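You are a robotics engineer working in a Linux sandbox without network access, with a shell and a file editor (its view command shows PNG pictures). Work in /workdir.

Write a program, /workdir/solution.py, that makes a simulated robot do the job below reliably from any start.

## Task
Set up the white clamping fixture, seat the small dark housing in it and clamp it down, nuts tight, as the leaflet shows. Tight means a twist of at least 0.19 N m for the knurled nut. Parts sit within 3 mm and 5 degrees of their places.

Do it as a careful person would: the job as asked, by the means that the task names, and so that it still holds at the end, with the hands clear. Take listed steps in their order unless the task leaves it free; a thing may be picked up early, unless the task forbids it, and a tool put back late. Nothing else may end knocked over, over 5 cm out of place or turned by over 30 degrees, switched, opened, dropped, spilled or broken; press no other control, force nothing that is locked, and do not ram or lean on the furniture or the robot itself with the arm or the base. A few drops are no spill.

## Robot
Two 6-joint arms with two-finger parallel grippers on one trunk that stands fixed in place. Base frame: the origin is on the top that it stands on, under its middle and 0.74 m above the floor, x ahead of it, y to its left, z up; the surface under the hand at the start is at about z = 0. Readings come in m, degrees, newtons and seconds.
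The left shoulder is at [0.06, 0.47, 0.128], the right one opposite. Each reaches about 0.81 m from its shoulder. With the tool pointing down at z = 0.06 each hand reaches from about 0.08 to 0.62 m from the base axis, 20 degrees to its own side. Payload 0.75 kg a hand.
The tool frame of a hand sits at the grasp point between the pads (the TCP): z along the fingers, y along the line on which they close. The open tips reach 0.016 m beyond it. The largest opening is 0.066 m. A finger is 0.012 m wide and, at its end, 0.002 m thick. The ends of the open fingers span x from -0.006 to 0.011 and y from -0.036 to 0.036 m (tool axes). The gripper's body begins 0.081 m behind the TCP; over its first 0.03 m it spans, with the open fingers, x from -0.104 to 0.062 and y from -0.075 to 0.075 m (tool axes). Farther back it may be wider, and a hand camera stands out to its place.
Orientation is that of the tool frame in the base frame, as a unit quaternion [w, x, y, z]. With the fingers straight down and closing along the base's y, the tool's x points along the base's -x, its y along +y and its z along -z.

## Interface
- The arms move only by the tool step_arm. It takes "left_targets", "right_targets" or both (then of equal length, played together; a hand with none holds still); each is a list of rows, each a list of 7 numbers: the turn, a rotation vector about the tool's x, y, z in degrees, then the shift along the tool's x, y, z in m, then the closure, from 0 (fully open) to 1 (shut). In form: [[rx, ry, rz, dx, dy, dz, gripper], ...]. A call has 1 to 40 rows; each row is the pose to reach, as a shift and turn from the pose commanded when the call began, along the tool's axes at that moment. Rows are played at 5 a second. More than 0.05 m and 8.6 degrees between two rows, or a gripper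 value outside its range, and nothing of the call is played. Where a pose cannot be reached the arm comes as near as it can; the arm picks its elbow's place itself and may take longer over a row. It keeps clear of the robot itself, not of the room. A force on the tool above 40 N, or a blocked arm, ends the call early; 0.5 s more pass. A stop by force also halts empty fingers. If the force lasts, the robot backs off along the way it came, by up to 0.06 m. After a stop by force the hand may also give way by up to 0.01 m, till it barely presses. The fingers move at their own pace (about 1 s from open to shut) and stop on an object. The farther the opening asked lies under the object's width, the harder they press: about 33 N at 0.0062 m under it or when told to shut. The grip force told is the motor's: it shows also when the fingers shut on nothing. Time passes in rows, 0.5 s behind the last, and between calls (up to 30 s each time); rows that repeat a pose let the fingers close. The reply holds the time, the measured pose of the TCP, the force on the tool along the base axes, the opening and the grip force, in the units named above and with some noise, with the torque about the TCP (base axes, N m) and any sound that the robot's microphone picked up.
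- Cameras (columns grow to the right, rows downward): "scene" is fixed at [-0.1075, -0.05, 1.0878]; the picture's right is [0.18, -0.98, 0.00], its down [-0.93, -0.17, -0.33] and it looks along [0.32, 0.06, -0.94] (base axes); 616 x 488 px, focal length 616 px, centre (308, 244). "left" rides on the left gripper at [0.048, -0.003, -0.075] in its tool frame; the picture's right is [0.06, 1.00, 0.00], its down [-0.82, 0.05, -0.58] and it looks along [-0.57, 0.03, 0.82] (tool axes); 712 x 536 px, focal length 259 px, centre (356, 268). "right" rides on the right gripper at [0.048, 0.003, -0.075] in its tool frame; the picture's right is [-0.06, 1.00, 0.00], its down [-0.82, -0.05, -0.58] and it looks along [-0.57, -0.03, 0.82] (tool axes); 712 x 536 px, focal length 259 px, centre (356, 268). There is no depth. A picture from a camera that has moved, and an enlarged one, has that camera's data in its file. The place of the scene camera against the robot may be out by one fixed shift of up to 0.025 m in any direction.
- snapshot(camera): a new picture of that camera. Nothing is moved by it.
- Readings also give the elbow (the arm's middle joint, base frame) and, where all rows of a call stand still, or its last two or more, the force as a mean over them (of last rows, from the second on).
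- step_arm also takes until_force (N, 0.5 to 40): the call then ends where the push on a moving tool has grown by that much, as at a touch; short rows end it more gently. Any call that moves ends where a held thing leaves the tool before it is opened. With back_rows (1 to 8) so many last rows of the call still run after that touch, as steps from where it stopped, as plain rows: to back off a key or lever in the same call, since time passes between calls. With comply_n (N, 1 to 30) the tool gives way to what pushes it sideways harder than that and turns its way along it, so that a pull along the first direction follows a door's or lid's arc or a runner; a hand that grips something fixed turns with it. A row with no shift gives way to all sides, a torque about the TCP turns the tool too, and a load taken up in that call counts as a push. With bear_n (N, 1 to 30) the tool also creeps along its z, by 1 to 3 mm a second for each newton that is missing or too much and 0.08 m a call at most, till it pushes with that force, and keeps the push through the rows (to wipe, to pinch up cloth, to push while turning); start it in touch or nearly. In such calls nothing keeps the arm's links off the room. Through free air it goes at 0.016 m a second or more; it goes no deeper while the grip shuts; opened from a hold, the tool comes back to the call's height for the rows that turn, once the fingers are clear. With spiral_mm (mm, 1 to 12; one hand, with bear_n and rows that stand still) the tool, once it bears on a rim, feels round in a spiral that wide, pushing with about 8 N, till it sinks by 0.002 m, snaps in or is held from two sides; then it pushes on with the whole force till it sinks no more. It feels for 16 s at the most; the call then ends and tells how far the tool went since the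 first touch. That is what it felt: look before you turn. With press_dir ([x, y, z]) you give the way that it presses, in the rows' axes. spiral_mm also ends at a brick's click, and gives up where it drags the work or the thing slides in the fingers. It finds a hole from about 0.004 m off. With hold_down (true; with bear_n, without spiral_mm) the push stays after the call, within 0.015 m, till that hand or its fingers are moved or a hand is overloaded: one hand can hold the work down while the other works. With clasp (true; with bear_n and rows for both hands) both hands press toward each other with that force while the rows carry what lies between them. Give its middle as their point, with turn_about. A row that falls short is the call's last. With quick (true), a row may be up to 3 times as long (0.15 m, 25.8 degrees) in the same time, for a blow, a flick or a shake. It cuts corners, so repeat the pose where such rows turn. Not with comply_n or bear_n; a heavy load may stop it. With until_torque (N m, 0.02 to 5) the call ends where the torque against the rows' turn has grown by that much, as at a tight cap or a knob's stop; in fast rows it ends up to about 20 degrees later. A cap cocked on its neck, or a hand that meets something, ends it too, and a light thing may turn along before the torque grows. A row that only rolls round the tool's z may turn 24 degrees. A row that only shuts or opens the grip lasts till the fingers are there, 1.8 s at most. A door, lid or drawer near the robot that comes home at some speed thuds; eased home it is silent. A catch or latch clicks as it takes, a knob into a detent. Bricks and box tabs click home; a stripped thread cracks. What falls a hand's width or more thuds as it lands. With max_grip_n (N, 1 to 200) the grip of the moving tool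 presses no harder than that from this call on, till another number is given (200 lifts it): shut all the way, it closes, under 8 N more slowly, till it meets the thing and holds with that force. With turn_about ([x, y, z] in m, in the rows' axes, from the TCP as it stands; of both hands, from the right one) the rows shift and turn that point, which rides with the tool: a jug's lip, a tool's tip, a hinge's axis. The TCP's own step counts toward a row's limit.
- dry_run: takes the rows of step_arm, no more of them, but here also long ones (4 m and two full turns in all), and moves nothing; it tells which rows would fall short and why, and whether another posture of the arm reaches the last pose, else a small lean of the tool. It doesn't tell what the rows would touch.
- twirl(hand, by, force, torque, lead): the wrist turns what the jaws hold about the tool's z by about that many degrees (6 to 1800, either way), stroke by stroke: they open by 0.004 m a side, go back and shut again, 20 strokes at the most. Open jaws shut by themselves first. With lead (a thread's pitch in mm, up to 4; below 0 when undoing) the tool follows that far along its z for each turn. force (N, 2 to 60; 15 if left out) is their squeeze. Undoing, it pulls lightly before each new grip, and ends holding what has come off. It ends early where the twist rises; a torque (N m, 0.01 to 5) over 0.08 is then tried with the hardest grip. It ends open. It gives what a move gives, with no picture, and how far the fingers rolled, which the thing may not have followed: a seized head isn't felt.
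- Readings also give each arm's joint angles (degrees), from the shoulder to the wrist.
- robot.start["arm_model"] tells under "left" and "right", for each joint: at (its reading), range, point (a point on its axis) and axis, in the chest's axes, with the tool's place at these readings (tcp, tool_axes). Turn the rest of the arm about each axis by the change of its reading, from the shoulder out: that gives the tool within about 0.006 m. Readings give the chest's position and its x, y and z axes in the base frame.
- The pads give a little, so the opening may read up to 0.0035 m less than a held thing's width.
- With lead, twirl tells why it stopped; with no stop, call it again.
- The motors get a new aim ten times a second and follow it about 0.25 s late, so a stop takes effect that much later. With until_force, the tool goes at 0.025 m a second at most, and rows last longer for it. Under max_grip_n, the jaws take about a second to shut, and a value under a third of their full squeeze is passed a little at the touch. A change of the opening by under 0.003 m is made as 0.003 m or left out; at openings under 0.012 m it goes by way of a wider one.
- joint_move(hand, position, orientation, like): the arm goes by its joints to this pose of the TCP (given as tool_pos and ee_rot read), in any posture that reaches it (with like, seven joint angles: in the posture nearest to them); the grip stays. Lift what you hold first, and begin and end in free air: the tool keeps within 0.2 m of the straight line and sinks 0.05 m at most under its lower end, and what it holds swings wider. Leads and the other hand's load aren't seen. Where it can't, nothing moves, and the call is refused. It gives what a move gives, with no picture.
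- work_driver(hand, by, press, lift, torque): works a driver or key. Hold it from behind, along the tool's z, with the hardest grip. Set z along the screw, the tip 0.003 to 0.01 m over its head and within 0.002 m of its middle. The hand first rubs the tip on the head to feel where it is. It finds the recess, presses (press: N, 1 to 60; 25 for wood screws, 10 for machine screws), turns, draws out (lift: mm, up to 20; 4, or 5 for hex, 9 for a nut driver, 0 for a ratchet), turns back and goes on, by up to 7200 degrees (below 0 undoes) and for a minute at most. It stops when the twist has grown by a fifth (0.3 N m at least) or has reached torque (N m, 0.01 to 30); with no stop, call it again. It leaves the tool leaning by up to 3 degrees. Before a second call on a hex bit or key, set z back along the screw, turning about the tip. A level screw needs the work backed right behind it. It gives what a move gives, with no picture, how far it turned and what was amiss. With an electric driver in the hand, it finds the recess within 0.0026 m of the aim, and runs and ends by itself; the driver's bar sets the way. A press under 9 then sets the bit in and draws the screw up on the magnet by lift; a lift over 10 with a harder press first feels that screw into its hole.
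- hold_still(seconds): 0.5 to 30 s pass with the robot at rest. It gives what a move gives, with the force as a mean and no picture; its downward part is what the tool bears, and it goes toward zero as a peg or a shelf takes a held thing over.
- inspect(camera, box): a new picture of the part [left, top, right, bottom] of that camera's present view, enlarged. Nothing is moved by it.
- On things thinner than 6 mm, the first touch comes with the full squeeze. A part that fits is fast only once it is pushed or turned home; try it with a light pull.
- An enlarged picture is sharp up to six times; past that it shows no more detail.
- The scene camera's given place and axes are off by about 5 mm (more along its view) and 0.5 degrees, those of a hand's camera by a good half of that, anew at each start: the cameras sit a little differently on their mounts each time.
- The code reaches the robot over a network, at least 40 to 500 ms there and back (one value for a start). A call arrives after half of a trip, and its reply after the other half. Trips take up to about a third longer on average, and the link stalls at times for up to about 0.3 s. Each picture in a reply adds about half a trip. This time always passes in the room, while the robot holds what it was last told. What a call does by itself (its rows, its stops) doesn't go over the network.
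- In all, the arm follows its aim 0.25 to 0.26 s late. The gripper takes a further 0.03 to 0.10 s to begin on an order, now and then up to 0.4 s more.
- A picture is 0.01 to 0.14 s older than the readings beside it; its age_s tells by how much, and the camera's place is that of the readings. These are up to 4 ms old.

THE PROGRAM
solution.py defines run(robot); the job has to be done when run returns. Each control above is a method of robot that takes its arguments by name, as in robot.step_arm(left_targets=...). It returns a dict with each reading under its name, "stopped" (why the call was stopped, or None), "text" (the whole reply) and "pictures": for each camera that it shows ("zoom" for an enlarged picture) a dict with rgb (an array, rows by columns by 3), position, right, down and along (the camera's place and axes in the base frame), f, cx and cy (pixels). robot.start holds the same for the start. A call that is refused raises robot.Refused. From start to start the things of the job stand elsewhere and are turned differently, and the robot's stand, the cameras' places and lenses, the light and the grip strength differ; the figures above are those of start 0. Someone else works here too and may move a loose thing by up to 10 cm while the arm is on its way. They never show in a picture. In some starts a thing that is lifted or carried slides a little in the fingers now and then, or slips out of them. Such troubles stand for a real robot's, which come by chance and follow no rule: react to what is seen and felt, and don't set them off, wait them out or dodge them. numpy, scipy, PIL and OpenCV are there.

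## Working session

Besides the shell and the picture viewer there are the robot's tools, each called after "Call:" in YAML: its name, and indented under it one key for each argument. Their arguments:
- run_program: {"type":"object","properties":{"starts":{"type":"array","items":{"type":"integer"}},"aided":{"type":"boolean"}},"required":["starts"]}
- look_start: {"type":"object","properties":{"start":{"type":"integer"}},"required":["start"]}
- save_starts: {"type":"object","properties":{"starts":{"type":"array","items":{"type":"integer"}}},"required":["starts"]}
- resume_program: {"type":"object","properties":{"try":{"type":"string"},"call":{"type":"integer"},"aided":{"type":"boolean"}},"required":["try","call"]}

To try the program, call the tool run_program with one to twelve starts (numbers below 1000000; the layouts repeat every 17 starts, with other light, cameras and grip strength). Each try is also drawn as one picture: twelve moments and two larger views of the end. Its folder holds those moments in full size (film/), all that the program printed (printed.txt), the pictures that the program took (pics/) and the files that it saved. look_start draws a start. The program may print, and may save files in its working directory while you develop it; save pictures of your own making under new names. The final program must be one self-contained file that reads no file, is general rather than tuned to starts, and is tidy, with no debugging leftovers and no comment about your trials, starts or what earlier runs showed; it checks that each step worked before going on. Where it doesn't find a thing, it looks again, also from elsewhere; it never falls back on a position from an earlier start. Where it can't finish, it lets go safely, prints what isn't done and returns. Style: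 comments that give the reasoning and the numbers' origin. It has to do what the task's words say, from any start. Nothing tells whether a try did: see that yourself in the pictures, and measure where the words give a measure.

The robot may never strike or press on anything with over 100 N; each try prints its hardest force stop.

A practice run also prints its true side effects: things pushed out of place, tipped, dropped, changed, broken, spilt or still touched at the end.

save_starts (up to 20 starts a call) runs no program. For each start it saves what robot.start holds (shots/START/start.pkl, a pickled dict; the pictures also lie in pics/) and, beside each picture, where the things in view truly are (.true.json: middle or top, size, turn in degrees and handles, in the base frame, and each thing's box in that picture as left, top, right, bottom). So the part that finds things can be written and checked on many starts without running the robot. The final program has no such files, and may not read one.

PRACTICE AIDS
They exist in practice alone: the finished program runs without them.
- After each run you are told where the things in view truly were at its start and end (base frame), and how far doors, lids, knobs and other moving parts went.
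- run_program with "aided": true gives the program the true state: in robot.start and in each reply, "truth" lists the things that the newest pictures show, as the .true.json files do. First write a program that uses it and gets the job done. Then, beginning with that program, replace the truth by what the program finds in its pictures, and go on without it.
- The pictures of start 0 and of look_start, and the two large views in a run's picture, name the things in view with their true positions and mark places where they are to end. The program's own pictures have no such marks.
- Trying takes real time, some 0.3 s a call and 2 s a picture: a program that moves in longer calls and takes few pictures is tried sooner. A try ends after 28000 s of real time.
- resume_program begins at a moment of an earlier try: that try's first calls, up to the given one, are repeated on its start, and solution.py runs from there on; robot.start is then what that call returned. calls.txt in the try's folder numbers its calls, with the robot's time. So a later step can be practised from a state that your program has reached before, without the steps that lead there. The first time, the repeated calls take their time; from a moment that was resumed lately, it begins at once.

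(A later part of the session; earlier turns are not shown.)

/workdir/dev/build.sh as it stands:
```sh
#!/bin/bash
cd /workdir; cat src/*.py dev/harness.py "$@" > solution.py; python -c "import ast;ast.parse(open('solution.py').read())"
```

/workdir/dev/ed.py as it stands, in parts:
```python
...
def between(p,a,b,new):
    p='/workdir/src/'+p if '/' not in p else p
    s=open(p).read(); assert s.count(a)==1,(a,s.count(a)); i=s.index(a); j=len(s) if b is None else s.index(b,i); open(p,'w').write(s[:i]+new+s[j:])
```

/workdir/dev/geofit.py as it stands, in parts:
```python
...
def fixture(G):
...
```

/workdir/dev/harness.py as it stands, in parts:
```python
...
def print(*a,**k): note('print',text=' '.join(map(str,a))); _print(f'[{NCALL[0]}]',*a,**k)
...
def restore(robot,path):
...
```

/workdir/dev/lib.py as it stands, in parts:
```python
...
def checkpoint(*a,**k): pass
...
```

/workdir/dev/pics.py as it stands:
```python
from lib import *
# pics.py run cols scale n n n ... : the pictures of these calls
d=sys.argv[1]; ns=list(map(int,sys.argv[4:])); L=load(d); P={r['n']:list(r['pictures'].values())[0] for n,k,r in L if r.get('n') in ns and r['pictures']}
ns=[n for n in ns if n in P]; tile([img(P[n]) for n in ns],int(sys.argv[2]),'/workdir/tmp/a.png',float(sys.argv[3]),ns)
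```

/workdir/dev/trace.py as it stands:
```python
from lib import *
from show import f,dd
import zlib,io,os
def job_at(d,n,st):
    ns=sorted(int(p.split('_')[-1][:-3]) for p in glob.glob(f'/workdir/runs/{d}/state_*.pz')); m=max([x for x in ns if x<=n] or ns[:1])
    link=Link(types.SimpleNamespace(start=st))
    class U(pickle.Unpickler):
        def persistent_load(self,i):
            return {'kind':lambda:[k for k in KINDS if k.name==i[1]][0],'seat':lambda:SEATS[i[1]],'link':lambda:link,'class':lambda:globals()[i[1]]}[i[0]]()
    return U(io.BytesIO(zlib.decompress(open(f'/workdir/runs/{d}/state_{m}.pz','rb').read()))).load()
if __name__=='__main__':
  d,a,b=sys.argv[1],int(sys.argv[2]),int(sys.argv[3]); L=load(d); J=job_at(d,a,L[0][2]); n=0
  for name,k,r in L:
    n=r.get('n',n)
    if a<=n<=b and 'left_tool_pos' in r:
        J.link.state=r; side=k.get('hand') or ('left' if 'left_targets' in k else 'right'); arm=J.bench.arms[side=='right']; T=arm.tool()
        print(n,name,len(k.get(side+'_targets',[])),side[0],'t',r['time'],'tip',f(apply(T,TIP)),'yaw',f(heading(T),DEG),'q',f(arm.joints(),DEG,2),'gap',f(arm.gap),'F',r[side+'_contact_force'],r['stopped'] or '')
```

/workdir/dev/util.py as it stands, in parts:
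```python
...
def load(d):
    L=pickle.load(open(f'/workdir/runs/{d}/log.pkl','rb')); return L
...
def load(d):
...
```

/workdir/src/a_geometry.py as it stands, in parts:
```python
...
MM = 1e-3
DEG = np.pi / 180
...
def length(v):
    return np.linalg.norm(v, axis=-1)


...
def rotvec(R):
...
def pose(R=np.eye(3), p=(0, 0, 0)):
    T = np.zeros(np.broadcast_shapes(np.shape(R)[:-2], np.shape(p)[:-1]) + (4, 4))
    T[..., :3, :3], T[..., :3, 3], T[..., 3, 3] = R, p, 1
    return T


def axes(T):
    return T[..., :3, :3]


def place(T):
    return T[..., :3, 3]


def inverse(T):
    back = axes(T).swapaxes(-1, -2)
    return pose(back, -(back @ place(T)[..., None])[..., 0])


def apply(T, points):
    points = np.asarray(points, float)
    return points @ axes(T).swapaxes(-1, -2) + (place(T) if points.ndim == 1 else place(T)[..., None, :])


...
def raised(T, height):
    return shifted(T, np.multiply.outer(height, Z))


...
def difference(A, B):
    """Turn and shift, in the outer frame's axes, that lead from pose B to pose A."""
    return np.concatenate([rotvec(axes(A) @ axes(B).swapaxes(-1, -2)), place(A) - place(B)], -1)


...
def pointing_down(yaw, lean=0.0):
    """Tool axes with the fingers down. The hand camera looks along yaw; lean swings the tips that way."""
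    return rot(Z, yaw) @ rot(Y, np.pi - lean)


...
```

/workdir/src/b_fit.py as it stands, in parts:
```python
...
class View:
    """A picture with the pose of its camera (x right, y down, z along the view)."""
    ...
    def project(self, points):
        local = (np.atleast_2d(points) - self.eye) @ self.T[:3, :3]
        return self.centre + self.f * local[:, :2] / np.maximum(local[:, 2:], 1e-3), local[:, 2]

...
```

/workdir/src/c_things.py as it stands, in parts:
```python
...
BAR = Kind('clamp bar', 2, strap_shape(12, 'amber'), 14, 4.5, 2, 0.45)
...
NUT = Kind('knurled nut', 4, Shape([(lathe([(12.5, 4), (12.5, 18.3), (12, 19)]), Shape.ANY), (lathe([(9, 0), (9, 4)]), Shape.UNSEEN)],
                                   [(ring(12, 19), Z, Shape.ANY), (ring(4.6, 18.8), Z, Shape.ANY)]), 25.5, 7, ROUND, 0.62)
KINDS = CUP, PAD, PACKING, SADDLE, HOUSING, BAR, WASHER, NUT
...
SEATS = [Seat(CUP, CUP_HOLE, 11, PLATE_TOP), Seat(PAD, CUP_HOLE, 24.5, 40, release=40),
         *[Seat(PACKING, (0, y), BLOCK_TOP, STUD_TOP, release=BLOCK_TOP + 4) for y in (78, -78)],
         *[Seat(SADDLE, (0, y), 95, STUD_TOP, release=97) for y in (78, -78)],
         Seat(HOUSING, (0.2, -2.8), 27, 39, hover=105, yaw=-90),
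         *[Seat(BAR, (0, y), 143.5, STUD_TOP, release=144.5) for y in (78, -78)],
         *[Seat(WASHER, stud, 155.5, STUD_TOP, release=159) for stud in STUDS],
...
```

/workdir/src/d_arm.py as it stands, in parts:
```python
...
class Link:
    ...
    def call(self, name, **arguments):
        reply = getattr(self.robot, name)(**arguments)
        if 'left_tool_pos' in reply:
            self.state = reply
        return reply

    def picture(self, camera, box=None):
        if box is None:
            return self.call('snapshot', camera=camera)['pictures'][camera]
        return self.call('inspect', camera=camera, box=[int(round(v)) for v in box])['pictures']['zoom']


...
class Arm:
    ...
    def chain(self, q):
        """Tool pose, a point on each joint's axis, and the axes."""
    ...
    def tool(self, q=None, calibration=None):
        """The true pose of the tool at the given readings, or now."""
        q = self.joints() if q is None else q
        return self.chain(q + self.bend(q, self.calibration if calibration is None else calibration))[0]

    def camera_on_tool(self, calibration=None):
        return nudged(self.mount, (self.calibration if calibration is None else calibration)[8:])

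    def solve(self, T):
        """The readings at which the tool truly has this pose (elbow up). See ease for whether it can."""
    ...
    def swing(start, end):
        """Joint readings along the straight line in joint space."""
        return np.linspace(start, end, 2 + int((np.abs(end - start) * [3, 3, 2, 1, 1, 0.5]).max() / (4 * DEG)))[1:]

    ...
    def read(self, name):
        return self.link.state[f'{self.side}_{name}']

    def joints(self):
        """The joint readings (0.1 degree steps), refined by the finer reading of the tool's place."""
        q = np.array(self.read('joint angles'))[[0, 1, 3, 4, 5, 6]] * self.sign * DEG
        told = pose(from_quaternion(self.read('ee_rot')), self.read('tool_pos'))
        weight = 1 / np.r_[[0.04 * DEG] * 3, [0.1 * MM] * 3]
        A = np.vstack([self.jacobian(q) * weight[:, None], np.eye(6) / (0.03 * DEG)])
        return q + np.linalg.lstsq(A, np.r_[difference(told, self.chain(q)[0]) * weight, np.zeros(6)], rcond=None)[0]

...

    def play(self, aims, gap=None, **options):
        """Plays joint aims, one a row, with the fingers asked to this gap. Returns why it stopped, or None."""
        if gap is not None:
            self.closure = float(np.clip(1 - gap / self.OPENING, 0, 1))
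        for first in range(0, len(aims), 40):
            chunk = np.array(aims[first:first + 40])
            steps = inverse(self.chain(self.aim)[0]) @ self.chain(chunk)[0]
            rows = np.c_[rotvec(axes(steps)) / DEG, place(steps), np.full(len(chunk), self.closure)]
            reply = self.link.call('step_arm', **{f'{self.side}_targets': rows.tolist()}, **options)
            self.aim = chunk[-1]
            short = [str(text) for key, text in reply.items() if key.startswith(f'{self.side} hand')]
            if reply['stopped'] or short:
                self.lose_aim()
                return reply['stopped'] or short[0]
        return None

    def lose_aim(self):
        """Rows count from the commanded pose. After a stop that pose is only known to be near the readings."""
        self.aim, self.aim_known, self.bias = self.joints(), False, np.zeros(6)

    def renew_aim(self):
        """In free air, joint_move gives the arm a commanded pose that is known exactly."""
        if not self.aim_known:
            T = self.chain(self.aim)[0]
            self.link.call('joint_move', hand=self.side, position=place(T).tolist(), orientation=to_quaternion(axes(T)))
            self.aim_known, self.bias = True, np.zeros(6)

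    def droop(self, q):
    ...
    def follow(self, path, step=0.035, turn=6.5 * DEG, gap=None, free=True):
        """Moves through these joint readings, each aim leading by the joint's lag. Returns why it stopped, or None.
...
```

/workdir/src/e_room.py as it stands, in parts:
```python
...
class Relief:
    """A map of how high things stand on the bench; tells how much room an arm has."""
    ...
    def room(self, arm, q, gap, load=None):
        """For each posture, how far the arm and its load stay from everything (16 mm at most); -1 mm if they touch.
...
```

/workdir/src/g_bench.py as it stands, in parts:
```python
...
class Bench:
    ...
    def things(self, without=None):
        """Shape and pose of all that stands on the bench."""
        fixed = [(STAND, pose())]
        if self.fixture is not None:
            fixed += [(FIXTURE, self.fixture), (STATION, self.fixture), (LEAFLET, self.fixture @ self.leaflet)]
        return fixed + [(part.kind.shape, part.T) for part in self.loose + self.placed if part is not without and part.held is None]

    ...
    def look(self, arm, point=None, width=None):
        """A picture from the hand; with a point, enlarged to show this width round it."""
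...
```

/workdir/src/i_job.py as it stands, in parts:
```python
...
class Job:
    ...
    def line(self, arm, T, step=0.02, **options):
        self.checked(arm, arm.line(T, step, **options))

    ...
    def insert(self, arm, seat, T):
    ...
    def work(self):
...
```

View /workdir/tmp/a.png

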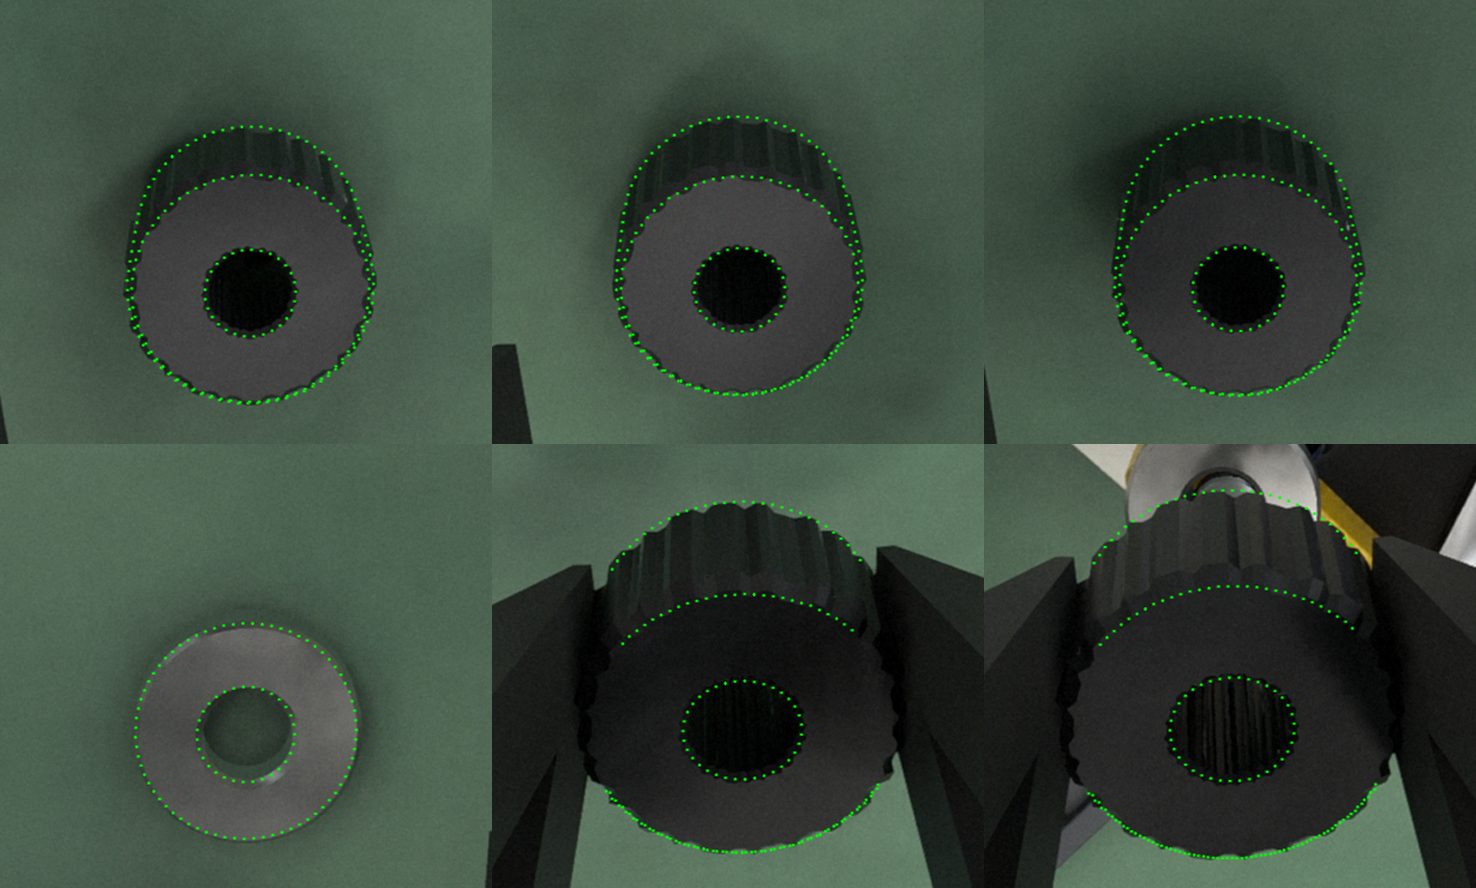

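```bash
cd /workdir; cat > dev/x1.py <<'E'
def spy(job,arm,point):
    other=[a for a in job.bench.arms if a is not arm][0]
    if not hasattr(job,'spying'):
        job.spying=True
        R=pointing_down(-68*DEG,78*DEG); T=pose(R,point-0.17*R[:,2]-0.05*R[:,0])
        q=other.solve(T); print('spy',np.round(q/DEG)); other.renew_aim()
        up=other.solve(pose(R,place(T)+[0,0.03,0.08]))
        print(other.follow(np.vstack([other.swing(other.joints(),up),other.swing(up,q)])))
    job.bench.look(other,point,0.06)
def tell(arm,tag,r=None):
    T=arm.tool(); print(tag,'tip',(apply(T,[0,0,.016])/MM).round(1),'spin',round(arm.joints()[5]/DEG),'gap',arm.gap,'F',arm.read('contact_force'),'M',arm.read('moment'),r and {k: v for k, v in r.items() if not k.startswith(('left_', 'right_', 'chest', 'text', 'pictures', 'truth'))})
def screw(self,arm,seat):
    p=place(self.bench.fixture@seat.T)+0.015*Z
    tell(arm,'entered'); spy(self,arm,p)
    arm.line(raised(arm.tool(),-2*MM),0.004,free=False); tell(arm,'pressed'); spy(self,arm,p)
    checkpoint(self,'x')
    for by in (120,360,720,1800,1800):
        r=self.link.call('twirl', hand=arm.side, by=by, force=20, torque=0.3, lead=1.25); tell(arm,f'twirl {by}',r); spy(self,arm,p)
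        if r['stopped']: break
    self.link.picture('scene')
    raise SystemExit
Job.screw=screw
def _run(robot):
    job=restore(robot,'/workdir/runs/012_start10/state_383.pz')
    for p in job.bench.placed:
        if p.kind is BAR: p.T=raised(p.T,-2.5*MM)
    job.work()
E
dev/build.sh dev/x1.py; sed -n 380,386p runs/012_start10/calls.txt | cut -c1-150
```

```text
380 680.0 s step_arm
381 681.5 s step_arm
382 681.9 s snapshot
383 682.7 s inspect
384 688.4 s step_arm
385 688.8 s inspect
386 691.1 s step_arm
```

Call:
resume_program:
  try: "012_start10"
  call: 383
  aided: true

```text
start 10: the program ran to its end; ended at 716 s after 20 calls; force stops 0; side effects: fx nut2 is still touched; picture: runs/013_start10/film.png
truly, at the start (base frame, m): locating cup middle [0.063, -0.165, 0.015], turned -72.0 degrees; nose pad middle [0.45, -0.005, 0.024], turned -90.0 degrees; small axle housing middle [0.359, -0.422, 0.068], turned 0.0 degrees; brass packing piece middle [0.248, -0.055, 0.003], turned -72.0 degrees; vee saddle middle [0.209, -0.159, 0.012], turned -2.0 degrees; clamp bar middle [0.226, -0.527, 0.006], turned -135.0 degrees; brass packing piece middle [0.298, 0.012, 0.003], turned -82.0 degrees; vee saddle middle [0.468, -0.16, 0.012], turned 12.0 degrees; clamp bar middle [0.474, -0.309, 0.006], turned 49.0 degrees; thick washer middle [0.379, 0.067, 0.003], turned 87.0 degrees; thick washer middle [0.218, 0.046, 0.003], turned -20.0 degrees; thick washer middle [0.334, 0.098, 0.003], turned 127.0 degrees; thick washer middle [0.164, -0.282, 0.003], turned 20.0 degrees; knurled nut middle [0.139, 0.055, 0.01], turned 52.0 degrees; knurled nut middle [0.162, -0.107, 0.01], turned 11.0 degrees; knurled nut middle [0.243, -0.242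, 0.01], turned -51.0 degrees
truly, at the end (base frame, m): locating cup middle [0.362, -0.27, 0.026], turned 57.0 degrees; nose pad middle [0.362, -0.27, 0.025], turned -159.0 degrees; small axle housing middle [0.37, -0.264, 0.087], turned -90.0 degrees; vee saddle middle [0.37, -0.184, 0.107], turned -90.0 degrees; clamp bar middle [0.37, -0.183, 0.149], turned -90.0 degrees; brass packing piece middle [0.37, -0.184, 0.092], turned -90.0 degrees; vee saddle middle [0.37, -0.339, 0.107], turned 90.0 degrees; thick washer middle [0.341, -0.184, 0.16], turned 71.0 degrees; thick washer middle [0.399, -0.183, 0.156], turned -83.0 degrees; thick washer middle [0.398, -0.339, 0.159], turned 80.0 degrees; knurled nut middle [0.139, 0.055, 0.01], turned 52.0 degrees; knurled nut middle [0.162, -0.107, 0.01], turned 11.0 degrees; knurled nut middle [0.399, -0.183, 0.178], turned -70.0 degrees; knurled nut middle [0.139, -0.22, 0.01], turned 68.0 degrees; leaflet middle [0.629, -0.14, 0.133], turned -90.0 degrees
[402] entered tip [ 395.  -190.1  174.9] spin -88 gap 0.0231 F [1.0, 1.1, 4.0] M [-0.14, 0.21, 0.0] None
[402] spy [ -59.   10.  102. -133.   14.  140.]
[402] spy
    print(other.follow(np.vstack([other.swing(other.joints(),up),other.swing(up,q)])))
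          ~~~~~~~~~~~~^^^^^^^^^^^^^^^^^^^^^^^^^^^^^^^^^^^^^^^^^^^^^^^^^^^^^^^^^^^^^^^
  File "solution.py", line 742, in follow
    stopped = self.play(aims + aims[-1:], gap)
  File "solution.py", line 684, in play
    reply = self.link.call('step_arm', **{f'{self.side}_targets': rows.tolist()}, **options)
  File "solution.py", line 1667, in _logged
    r=_call(self,name,**a); NCALL[0]+=1; s=_strip(r); s['n']=NCALL[0]; LOG.append((name,a,s)); _dump(); return r
  File "solution.py", line 536, in call
    reply = getattr(self.robot, name)(**arguments)
           ~~~~~~~~~~~~^^
Refused: row 23 steps farther than a row can; nothing moved
```

```bash
cd /workdir; python - <<'E'
import sys; sys.path.insert(0,'dev'); from ed import *
sub('/workdir/dev/x1.py',"R=pointing_down(-68*DEG,78*DEG); T=pose(R,point-0.17*R[:,2]-0.05*R[:,0])","R=pointing_down(-62.6*DEG,62*DEG); T=pose(R,point-0.14*R[:,2]-0.085*R[:,0])")
sub('d_arm.py',"""        for first in range(0, len(aims), 40):
            chunk = np.array(aims[first:first + 40])
""","""        poses = self.chain(np.vstack([self.aim, aims]))[0]
        moves = difference(poses[1:], poses[:-1])
        pieces = 1 + np.maximum(length(moves[:, :3]) / (8 * DEG), length(moves[:, 3:]) / 0.046).astype(int)  # a row's limits
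        aims = np.vstack([np.linspace(a, b, n + 1)[1:] for a, b, n in zip([self.aim, *aims], aims, pieces)])
        for first in range(0, len(aims), 40):
            chunk = aims[first:first + 40]
""")
E
cd dev; python - <<'E'
from trace import *
L=load('012_start10'); J=job_at('012_start10',383,L[0][2]); a=J.bench.arms[0]
point=place(J.bench.fixture@SEATS[-4].T)+.015*Z
R=pointing_down(-62.6*DEG,62*DEG); T=pose(R,point-0.14*R[:,2]-0.085*R[:,0]); print(T,a.solve(T)/DEG,Relief(J.bench.things()).room(a,a.solve(T)[None],.066))
print(View(a.lens,T@a.camera_on_tool()).project(point))
E
cd ..; dev/build.sh dev/x1.py
```

```text
[[-0.216  0.888  0.406  0.357]
 [ 0.417  0.46  -0.784 -0.116]
 [-0.883  0.    -0.469  0.316]
 [ 0.     0.     0.     1.   ]] [-63.609  25.305  57.836   4.175  35.999   0.178] [0.016]
(array([[364.622,   7.796]]), array([0.154]))
```

```bash
cd /workdir; sed -i 's/point-0.14\*R\[:,2\]-0.085\*R\[:,0\]/point-0.15*R[:,2]/' dev/x1.py; dev/build.sh dev/x1.py
```

```text
(no output)
```

Call:
resume_program:
  try: "012_start10"
  call: 383
  aided: true

```text
start 10: the program ran to its end; ended at 858 s after 32 calls; force stops 0; side effects: fx bridge0 is still touched; fx washer1 is still touched; fx nut2 is still touched; picture: runs/014_start10/film.png
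truly, at the start (base frame, m): locating cup middle [0.063, -0.165, 0.015], turned -72.0 degrees; nose pad middle [0.45, -0.005, 0.024], turned -90.0 degrees; small axle housing middle [0.359, -0.422, 0.068], turned 0.0 degrees; brass packing piece middle [0.248, -0.055, 0.003], turned -72.0 degrees; vee saddle middle [0.209, -0.159, 0.012], turned -2.0 degrees; clamp bar middle [0.226, -0.527, 0.006], turned -135.0 degrees; brass packing piece middle [0.298, 0.012, 0.003], turned -82.0 degrees; vee saddle middle [0.468, -0.16, 0.012], turned 12.0 degrees; clamp bar middle [0.474, -0.309, 0.006], turned 49.0 degrees; thick washer middle [0.379, 0.067, 0.003], turned 87.0 degrees; thick washer middle [0.218, 0.046, 0.003], turned -20.0 degrees; thick washer middle [0.334, 0.098, 0.003], turned 127.0 degrees; thick washer middle [0.164, -0.282, 0.003], turned 20.0 degrees; knurled nut middle [0.139, 0.055, 0.01], turned 52.0 degrees; knurled nut middle [0.162, -0.107, 0.01], turned 11.0 degrees; knurled nut middle [0.243, -0.242, 0.01], turned -51.0 degrees
truly, at the end (base frame, m): locating cup middle [0.362, -0.27, 0.026], turned 57.0 degrees; small axle housing middle [0.37, -0.263, 0.087], turned -90.0 degrees; vee saddle middle [0.37, -0.184, 0.107], turned -90.0 degrees; clamp bar middle [0.37, -0.184, 0.15], turned -90.0 degrees; brass packing piece middle [0.37, -0.184, 0.092], turned -90.0 degrees; vee saddle middle [0.37, -0.339, 0.107], turned 90.0 degrees; clamp bar middle [0.37, -0.339, 0.15], turned 90.0 degrees; thick washer middle [0.341, -0.183, 0.159], turned 70.0 degrees; thick washer middle [0.399, -0.184, 0.157], turned 102.0 degrees; thick washer middle [0.398, -0.339, 0.161], turned 81.0 degrees; knurled nut middle [0.139, 0.055, 0.01],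 turned 52.0 degrees; knurled nut middle [0.162, -0.107, 0.01], turned 11.0 degrees; knurled nut middle [0.399, -0.183, 0.173], turned 54.0 degrees; knurled nut middle [0.139, -0.22, 0.01], turned 68.0 degrees; leaflet middle [0.629, -0.14, 0.133], turned -90.0 degrees
[402] entered tip [ 396.1 -191.8  176. ] spin -80 gap 0.0232 F [0.2, 0.4, -0.1] M [0.04, 0.03, -0.01] None
[402] spy [-64.  15.  86.   6.  17.  -1.]
[403] None
[405] pressed tip [ 396.3 -191.2  174.8] spin -80 gap 0.0232 F [1.6, 0.4, 6.9] M [-0.1, 0.28, -0.01] None
[407] twirl 120 tip [ 394.9 -189.6  172.9] spin 40 gap 0.0374 F [0.7, 0.2, 0.3] M [-0.01, 0.0, 0.06] {'stopped': None, 'time': 732.0, 'fingers rolled': 120.0, 'strokes': 2}
[409] twirl 360 tip [ 395.6 -190.1  172.4] spin 39 gap 0.0374 F [-0.1, 1.4, -0.4] M [-0.04, -0.05, 0.02] {'stopped': None, 'time': 761.8, 'fingers rolled': 360.0, 'strokes': 4}
[411] twirl 720 tip [ 396.7 -191.2  155.6] spin 37 gap 0.066 F [-1.0, -0.9, -0.3] M [0.02, 0.02, -0.02] {'stopped': None, 'time': 830.4, 'fingers rolled': 720.0, 'strokes': 6}
[413] twirl 1800 tip [ 398.1 -179.4  151.6] spin -24 gap 0.0232 F [7.3, 7.8, -3.8] M [0.29, 0.08, -0.09] {'stopped': 'the grip shut on nothing', 'time': 856.6, 'fingers rolled': 110.0, 'strokes': 2}
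```

```bash
cd /workdir/dev; python show.py 014_start10 380 420 | cut -c1-150 | grep -v print; python pics.py 014_start10 3 0.75 404 406 408 410 412 414; python - <<'E'
from lib import *
for n,k,r in load('014_start10'):
    if r.get('truth') and r.get('n',0)>400: print(r['n'],n,[(t['centre'],t['yaw'],t['tilt']) for t in r['truth'] if t['name']=='knurled nut' and t['centre'][2]>.1])
E
```

```text
385 pick knurled nut moved (-0.7,0.3,2.0)(-0.3,-0.1,0.8) at (238,-247,1) slant 0
386 trim (0.16)(-0.37,0.80)
387 trim (0.16)(0.50,0.73)
388 trim (0.15)(0.90,0.99)
391 grip knurled nut off (0.2,0.0,0.2)(-0.7,-2.1,-1.2) gap 23.2 F 33.4
394 load knurled nut change (-0.0,0.3,4.0)(-1.6,0.3,1.3) sup 0.90 gap 23.2
394 plan knurled nut right cost 0.0 relay 2.5 slant 0
396 load knurled nut change (0.1,-0.1,2.8)(-0.2,0.0,0.3) sup 0.92 gap 23.2
397 aim knurled nut local (0.0,-0.0,0.1)(0.2,0.1,0.3) sup 0.97 n 139
398 trim (0.03)(1.04,-0.70)
399 trim (0.06)(0.82,-0.05)
400 trim (0.06)(0.80,0.59)
402 enter knurled nut short -0.7 off (-0.3,-0.2,0.1)(-0.7,0.1,7.8) F [0.2, 0.4, -0.1]
402 seated knurled nut short -0.7 off (-0.3,-0.2,0.1)(-0.7,0.1,7.8) F [0.2, 0.4, -0.1]
402 checkpoint nut left 4 t 715.6
406 checkpoint x left 4 t 723.6
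413 twirl the grip shut on nothing
415 end cpu=2.613
401 step_arm [([0.399, -0.184, 0.186], -74.0, 0)]
402 step_arm [([0.399, -0.184, 0.179], -74.0, 0)]
403 step_arm [([0.399, -0.183, 0.178], -75.0, 0)]
404 inspect [([0.399, -0.183, 0.178], -75.0, 0)]
405 step_arm [([0.399, -0.183, 0.178], -75.0, 0)]
406 inspect [([0.399, -0.183, 0.178], -75.0, 0)]
407 twirl [([0.399, -0.183, 0.177], 166.0, 0)]
408 inspect [([0.399, -0.183, 0.177], 166.0, 0)]
409 twirl [([0.399, -0.183, 0.176], 163.0, 0)]
410 inspect [([0.399, -0.183, 0.176], 163.0, 0)]
411 twirl [([0.399, -0.183, 0.173], 165.0, 0)]
412 inspect [([0.399, -0.183, 0.173], 165.0, 0)]
413 twirl [([0.399, -0.183, 0.173], 54.0, 0)]
414 inspect [([0.399, -0.183, 0.173], 54.0, 0)]
415 snapshot [([0.399, -0.183, 0.173], 54.0, 0)]
```

View /workdir/tmp/a.png

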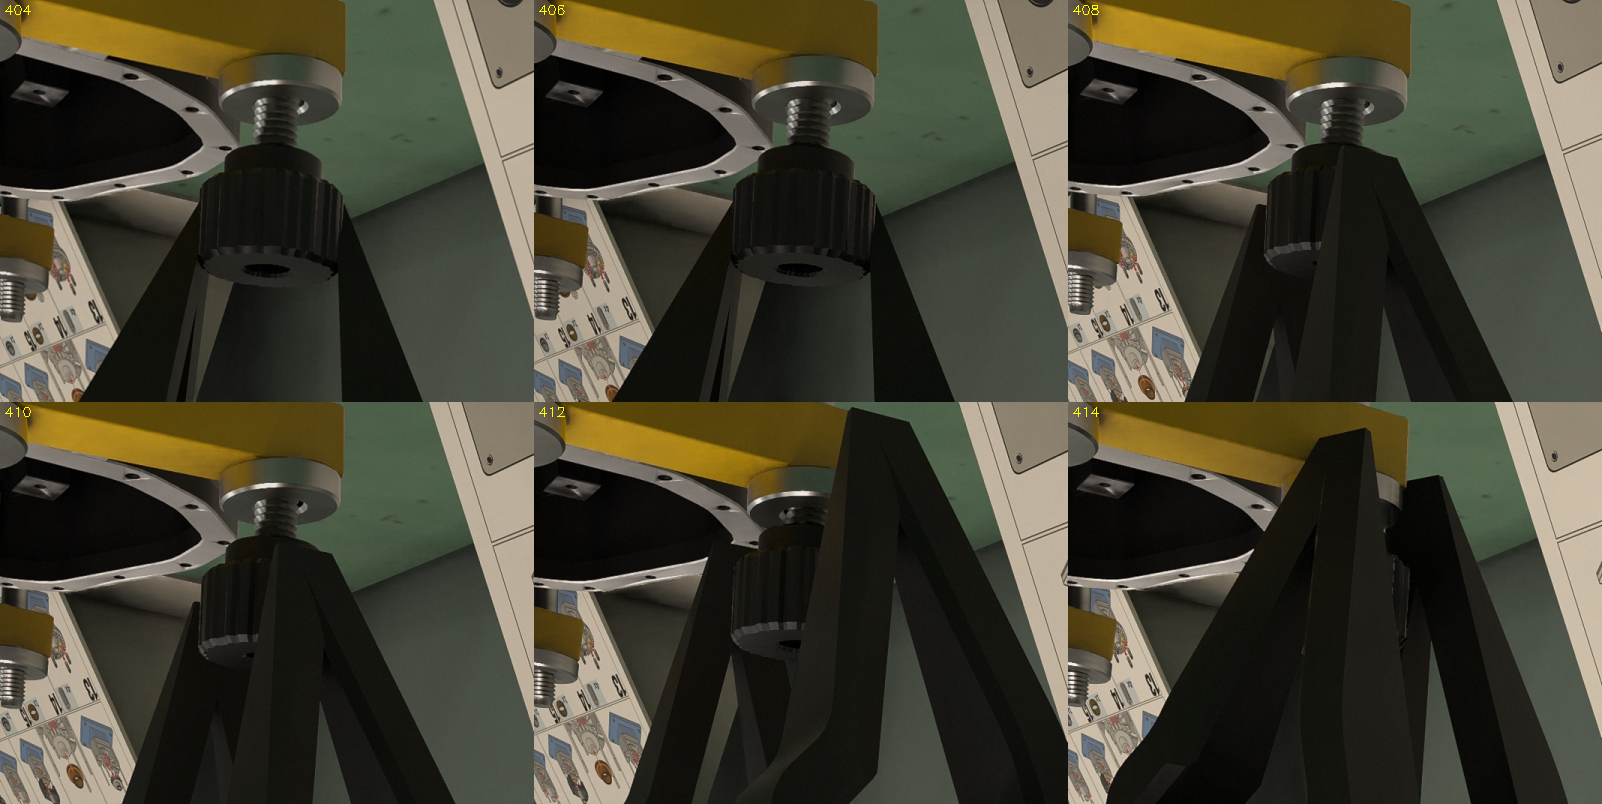

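```bash
cd /workdir; python - <<'E'
import sys; sys.path.insert(0,'dev'); from ed import *
between('d_arm.py','    def play(self','    def lose_aim','''    def play(self, aims, gap=None, **options):
        """Plays joint aims, one a row, with the fingers asked to this gap, or one for each. Returns why it stopped, or None."""
        closures = np.full(len(aims), self.closure if gap is None else np.clip(1 - np.array(gap) / self.OPENING, 0, 1))
        aims = np.vstack([self.aim, aims])
        moves = difference(self.chain(aims[1:])[0], self.chain(aims[:-1])[0])
        # A row may go 0.05 m and 8.6 degrees, or 24 degrees if the wrist alone spins.
        pieces = np.where(np.diff(aims[:, :5], axis=0).any(1), np.maximum(length(moves[:, :3]) / (8 * DEG), length(moves[:, 3:]) / 0.046),
                          np.abs(np.diff(aims[:, 5])) / (23.5 * DEG)).astype(int) + 1
        aims = np.vstack([np.linspace(a, b, n + 1)[1:] for a, b, n in zip(aims, aims[1:], pieces)])
        closures = np.repeat(closures, pieces)
        for first in range(0, len(aims), 40):
            chunk = slice(first, first + 40)
            steps = inverse(self.chain(self.aim)[0]) @ self.chain(aims[chunk])[0]
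            rows = np.c_[rotvec(axes(steps)) / DEG, place(steps), closures[chunk]].round(6)
            reply = self.link.call('step_arm', **{f'{self.side}_targets': rows.tolist()}, **options)
            self.aim, self.closure = aims[chunk][-1], closures[chunk][-1]
            short = [str(text) for key, text in reply.items() if key.startswith(f'{self.side} hand')]
            if reply['stopped'] or short:
                self.lose_aim()
                return reply['stopped'] or short[0]
        return None

    def spun(self, angle):
        """The present aim with the wrist's spin at this angle."""
        return np.r_[self.aim[:5], angle]

''')
E
cat > dev/x2.py <<'E'
def tell(arm,tag,r=None):
    T=arm.tool(); tr=[(round(t['centre'][2]*1e3),t['yaw']) for t in arm.link.state.get('truth',[]) if t['name']=='knurled nut' and length(np.array(t['centre'])-place(T))<.03]
    print(tag,(apply(T,[0,0,.016])/MM).round(1),'spin',round(arm.joints()[5]/DEG,1),'lag',round((arm.aim-arm.joints())[5]/DEG,1),'gap',round(arm.gap/MM,1),'F',arm.read('contact_force'),'M',arm.read('moment')[2],tr,r and r[:130] or '')
def screw(self,arm,seat):
    second=SEATS.index(seat)%2==0
    tell(arm,'entered'); left=(3000 if second else 2200)*DEG; top=160*DEG
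    while left>1e-3:
        by=min(top-arm.aim[5],left); a=arm.joints()[5]
        r=arm.play([arm.spun(arm.aim[5]+by)],0,until_torque=0.25); left-=by if not r else arm.joints()[5]-a
        tell(arm,f'left {left/DEG:.0f}',r)
        if r: break
        if left>1e-3:
            arm.play([arm.aim,arm.spun(-top),arm.spun(-top),arm.spun(-top)],[.034,.034,.034,0])
    if second:
        arm.play([arm.aim,arm.spun(-60*DEG),arm.spun(-60*DEG),arm.spun(-60*DEG)],[.034,.034,.034,0]); tell(arm,'regrip')
        checkpoint(self,'x')
        for k in range(14):
            r=arm.play([arm.spun(arm.aim[5]+4*DEG)]*2,0); tell(arm,'step',r)
            if abs(arm.read('moment')[2])>.7: break
        print(arm.link.state['text'][-300:])
        self.link.picture('scene')
        raise SystemExit
Job.screw=screw
def _run(robot):
    job=restore(robot,'/workdir/runs/012_start10/state_383.pz')
    for p in job.bench.placed:
        if p.kind is BAR: p.T=raised(p.T,-2.5*MM)
    job.work()
E
sed -i 's/25.5, 7, ROUND, 0.62/25.5, 3, ROUND, 0.62/' src/c_things.py; dev/build.sh dev/x2.py
```

```text
(no output)
```

Call:
resume_program:
  try: "012_start10"
  call: 383
  aided: true

```text
start 10: the program ran to its end; ended at 901 s after 82 calls; force stops 0; side effects: fx nut3 is still touched; picture: runs/015_start10/film.png
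truly, at the start (base frame, m): locating cup middle [0.063, -0.165, 0.015], turned -72.0 degrees; nose pad middle [0.45, -0.005, 0.024], turned -90.0 degrees; small axle housing middle [0.359, -0.422, 0.068], turned 0.0 degrees; brass packing piece middle [0.248, -0.055, 0.003], turned -72.0 degrees; vee saddle middle [0.209, -0.159, 0.012], turned -2.0 degrees; clamp bar middle [0.226, -0.527, 0.006], turned -135.0 degrees; brass packing piece middle [0.298, 0.012, 0.003], turned -82.0 degrees; vee saddle middle [0.468, -0.16, 0.012], turned 12.0 degrees; clamp bar middle [0.474, -0.309, 0.006], turned 49.0 degrees; thick washer middle [0.379, 0.067, 0.003], turned 87.0 degrees; thick washer middle [0.218, 0.046, 0.003], turned -20.0 degrees; thick washer middle [0.334, 0.098, 0.003], turned 127.0 degrees; thick washer middle [0.164, -0.282, 0.003], turned 20.0 degrees; knurled nut middle [0.139, 0.055, 0.01], turned 52.0 degrees; knurled nut middle [0.162, -0.107, 0.01], turned 11.0 degrees; knurled nut middle [0.243, -0.242, 0.01], turned -51.0 degrees
truly, at the end (base frame, m): locating cup middle [0.362, -0.27, 0.026], turned 57.0 degrees; nose pad middle [0.362, -0.27, 0.026], turned -159.0 degrees; small axle housing middle [0.37, -0.263, 0.087], turned -90.0 degrees; vee saddle middle [0.37, -0.184, 0.107], turned -90.0 degrees; clamp bar middle [0.37, -0.183, 0.149], turned -89.0 degrees; brass packing piece middle [0.37, -0.184, 0.092], turned -90.0 degrees; thick washer middle [0.34, -0.184, 0.157], turned 69.0 degrees; thick washer middle [0.399, -0.339, 0.161], turned 80.0 degrees; knurled nut middle [0.139, 0.055, 0.01], turned 52.0 degrees; knurled nut middle [0.162, -0.107, 0.01], turned 11.0 degrees; knurled nut middle [0.341, -0.183, 0.169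], turned 179.0 degrees; leaflet middle [0.629, -0.14, 0.133], turned -90.0 degrees
ag 0.7 gap 23.4 F [-0.8, -0.4, 2.8] M 0.04 [(173, -89.0)] 
[443] left 1108 [ 336.7 -189.6  172.6] spin 159.3 lag 0.7 gap 23.2 F [1.2, -0.3, 2.5] M 0.07 [(172, -44.0)] 
[445] left 788 [ 336.4 -190.2  172.2] spin 159.2 lag 0.8 gap 23.2 F [-1.6, -0.6, 0.7] M 0.05 [(171, 1.0)] 
[447] left 468 [ 336.8 -189.6  172.1] spin 159.1 lag 0.9 gap 23.2 F [-1.1, -1.2, -1.0] M 0.06 [(170, 46.0)] 
[449] left 257 [ 337.1 -189.1  171.9] spin 50.9 lag 0.0 gap 23.2 F [0.7, 1.0, 0.7] M -0.31 [(169, -161.0)] stopped in row 10 (right hand): the torque grew by the amount asked; the commanded pose is now the measured one
[450] regrip [ 337.2 -190.   172. ] spin -61.2 lag 1.2 gap 25.0 F [-1.4, -1.0, -0.9] M -0.07 [(169, -161.0)] 
[451] step [ 337.1 -189.5  172.1] spin -58.3 lag 2.3 gap 25.0 F [-0.5, -1.8, -0.3] M 0.21 [(169, -161.0)] 
[452] step [ 337.  -189.6  172.1] spin -54.1 lag 2.1 gap 24.9 F [-1.3, -1.0, -0.3] M 0.17 [(169, -162.0)] 
[453] step [ 337.  -189.8  172. ] spin -49.4 lag 1.4 gap 24.4 F [-1.4, -3.2, 0.5] M 0.01 [(169, -162.0)] 
[454] step [ 336.8 -190.7  171.9] spin -45.5 lag 1.5 gap 23.7 F [-2.0, -3.0, -0.4] M 0.0 [(169, -162.0)] 
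[455] step [ 336.7 -190.9  172. ] spin -41.8 lag 1.8 gap 23.2 F [-0.5, -2.9, 1.1] M 0.12 [(169, -162.0)] 
[456] step [ 336.8 -190.4  171.9] spin -38.0 lag 2.0 gap 23.2 F [-0.7, -1.7, -0.1] M 0.16 [(169, -162.0)] 
[457] step [ 337.  -189.8  172. ] spin -34.2 lag 2.2 gap 23.2 F [-0.4, -1.6, 0.5] M 0.21 [(169, -163.0)] 
[458] step [ 336.9 -189.7  172. ] spin -30.2 lag 2.2 gap 23.2 F [0.1, -0.9, 1.0] M 0.26 [(169, -167.0)] 
[459] step [ 336.8 -189.7  172. ] spin -26.3 lag 2.3 gap 23.4 F [0.7, -1.1, 2.5] M 0.32 [(169, -170.0)] 
[460] step [ 336.9 -189.6  171.9] spin -22.5 lag 2.5 gap 23.4 F [-0.9, 0.1, 2.2] M 0.37 [(169, -173.0)] 
[461] step [ 336.8 -189.7  172. ] spin -18.4 lag 2.4 gap 23.6 F [-1.3, -1.7, -0.4] M 0.36 [(169, -177.0)] 
[462] step [ 336.8 -189.7  172. ] spin -14.5 lag 2.5 gap 23.6 F [0.3, -1.1, 1.3] M 0.42 [(169, -179.0)] 
[463] step [ 336.5 -190.1  172. ] spin -10.4 lag 2.4 gap 23.8 F [1.3, -0.5, 2.9] M 0.44 [(169, 180.0)] 
[464] step [ 336.  -190.9  171.9] spin -6.4 lag 2.4 gap 24.1 F [-0.9, -1.6, 1.5] M 0.41 [(169, 179.0)] 
[464]  0.0241
right_grasp_force: 33.2
right_joint angles: [43.7, 7.8, 0.0, 87.8, 5.6, 83.7, -6.4]
right_elbow: [0.132, -0.4012, 0.417]
right joints allow a turn about the tool's z of: [180.0, -170.0]
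chest position: [-0.0001, -0.0001, 0.1281]
chest axes: [[1.0, 0.0, 0.0], [0.0, 1.0, 0.0], [0.0, 0.0, 1.0]]
```

```bash
cd /workdir; ls; wc -l src/*.py dev/*.py; cat dev/build.sh; cat src/a_geometry.py
```

```text
dev
old
pics
runs
shots
solution.py
src
start0
tmp
   151 src/a_geometry.py
   221 src/b_fit.py
   152 src/c_things.py
   253 src/d_arm.py
   100 src/e_room.py
   190 src/f_see.py
   133 src/g_bench.py
   137 src/h_plan.py
   320 src/i_job.py
    36 dev/base0.py
    49 dev/bundle.py
    20 dev/cal1.py
    36 dev/cal2.py
    19 dev/closeups.py
    13 dev/dry1.py
    13 dev/e1.py
     9 dev/ed.py
    86 dev/exp1.py
    23 dev/exp2.py
    12 dev/fing1.py
    27 dev/fing2.py
    17 dev/fing3.py
    33 dev/fing4.py
    89 dev/fit0.py
    34 dev/fixfit.py
    67 dev/geofit.py
    36 dev/geofit2.py
    13 dev/given.py
    16 dev/hand1.py
    54 dev/harness.py
    25 dev/kerr.py
    44 dev/kfit.py
    22 dev/kin0.py
    10 dev/lag.py
    19 dev/lag2.py
    58 dev/lib.py
    37 dev/meas1.py
    21 dev/meas2.py
    34 dev/meas3.py
    16 dev/meas4.py
    30 dev/meas5.py
    28 dev/p1.py
     6 dev/p2.py
     4 dev/pics.py
     8 dev/ramp.py
    13 dev/servo.py
    30 dev/show.py
    31 dev/stage1.py
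     4 dev/t1.py
    16 dev/t10.py
    10 dev/t11.py
     8 dev/t12.py
    12 dev/t13.py
    15 dev/t2.py
    15 dev/t3.py
     7 dev/t4.py
    12 dev/t5.py
    18 dev/t6.py
    22 dev/t7.py
     9 dev/t8.py
    27 dev/t9.py
    17 dev/trace.py
    31 dev/util.py
    27 dev/x1.py
    28 dev/x2.py
  3073 total
#!/bin/bash
cd /workdir; cat src/*.py dev/harness.py "$@" > solution.py; python -c "import ast;ast.parse(open('solution.py').read())"
import functools
import itertools

import cv2
import numpy as np
from scipy.optimize import least_squares
from scipy.spatial import ConvexHull

MM = 1e-3
DEG = np.pi / 180
X, Y, Z = np.eye(3)


class Trouble(Exception):
    """A step did not work out; the caller decides whether to try it again."""


# ---------------------------------------------------------------- geometry
# Poses are 4 x 4 matrices. These helpers also take whole stacks of them.

def length(v):
    return np.linalg.norm(v, axis=-1)


def unit(v):
    return np.asarray(v, float) / np.maximum(length(v), 1e-12)[..., None]


def wrap(angle, period=2 * np.pi):
    return (angle + period / 2) % period - period / 2


def rot(axis, angle):
    K = np.cross(np.eye(3), np.asarray(axis, float)[..., None, :])
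    angle = np.asarray(angle, float)[..., None, None]
    return np.eye(3) + np.sin(angle) * K + (1 - np.cos(angle)) * K @ K


def rotvec(R):
    if R.ndim > 2:
        return np.array([rotvec(one) for one in R]).reshape(*R.shape[:-1])
    skew = np.array([R[2, 1] - R[1, 2], R[0, 2] - R[2, 0], R[1, 0] - R[0, 1]]) / 2
    sine, cosine = length(skew), (np.trace(R) - 1) / 2
    if sine < 1e-6:
        return skew if cosine > 0 else cv2.Rodrigues(np.array(R))[0].ravel()
    return skew * np.arctan2(sine, cosine) / sine


def from_quaternion(q):
    return rot(unit(q[1:]), 2 * np.arctan2(length(q[1:]), q[0]))


def to_quaternion(R):
    v = rotvec(R)
    return [float(np.cos(length(v) / 2)), *map(float, unit(v) * np.sin(length(v) / 2))]


def pose(R=np.eye(3), p=(0, 0, 0)):
    T = np.zeros(np.broadcast_shapes(np.shape(R)[:-2], np.shape(p)[:-1]) + (4, 4))
    T[..., :3, :3], T[..., :3, 3], T[..., 3, 3] = R, p, 1
    return T


def axes(T):
    return T[..., :3, :3]


def place(T):
    return T[..., :3, 3]


def inverse(T):
    back = axes(T).swapaxes(-1, -2)
    return pose(back, -(back @ place(T)[..., None])[..., 0])


def apply(T, points):
    points = np.asarray(points, float)
    return points @ axes(T).swapaxes(-1, -2) + (place(T) if points.ndim == 1 else place(T)[..., None, :])


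def shifted(T, shift):
    return pose(axes(T), place(T) + shift)


def raised(T, height):
    return shifted(T, np.multiply.outer(height, Z))


def turned(T, R, about):
    return pose(R, about) @ shifted(T, -about)


def difference(A, B):
    """Turn and shift, in the outer frame's axes, that lead from pose B to pose A."""
    return np.concatenate([rotvec(axes(A) @ axes(B).swapaxes(-1, -2)), place(A) - place(B)], -1)


def nudged(T, change):
    turn = change[..., :3]
    return pose(rot(unit(turn), length(turn)) @ axes(T), place(T) + change[..., 3:])


def heading(T):
    return np.arctan2(T[..., 1, 0], T[..., 0, 0])


def tilt(T):
    return np.arccos(np.clip(T[..., 2, 2], -1, 1))


def apart(A, B):
    """Distance of two poses as seen from above."""
    return length(place(A)[..., :2] - place(B)[..., :2])


def pointing_down(yaw, lean=0.0):
    """Tool axes with the fingers down. The hand camera looks along yaw; lean swings the tips that way."""
    return rot(Z, yaw) @ rot(Y, np.pi - lean)


def pointing(direction, yaw):
    """Tool axes with the fingers along a direction, reached from pointing down by the shortest turn."""
    return rot(unit(np.cross(-Z, direction)), np.arccos(-unit(direction)[2])) @ pointing_down(yaw)


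def at_level(outline, z):
    return np.c_[outline, np.full(len(outline), z)]


def ring(radius, z, centre=(0, 0), n=32):
    a = np.arange(n) * 2 * np.pi / n
    return at_level(np.c_[np.cos(a), np.sin(a)] * radius + centre, z)


def rounded_box(half_x, half_y, radius, z, centre=(0, 0)):
    a = (np.arange(4)[:, None] + np.linspace(0, 1, 4)).ravel() * np.pi / 2
    corners = np.repeat([(1, 1), (-1, 1), (-1, -1), (1, -1)], 4, axis=0) * (half_x - radius, half_y - radius)
    return at_level(corners + radius * np.c_[np.cos(a), np.sin(a)] + centre, z)


def slab(half_x, half_y, radius, zs, centre=(0, 0)):
    return np.vstack([rounded_box(half_x, half_y, radius, z, centre) for z in zs])


def lathe(profile, centre=(0, 0), n=32):
    return np.vstack([ring(r, z, centre, n) for r, z in profile])


def box(xs, ys, zs):
    return np.array(list(itertools.product(xs, ys, zs)), float)
```

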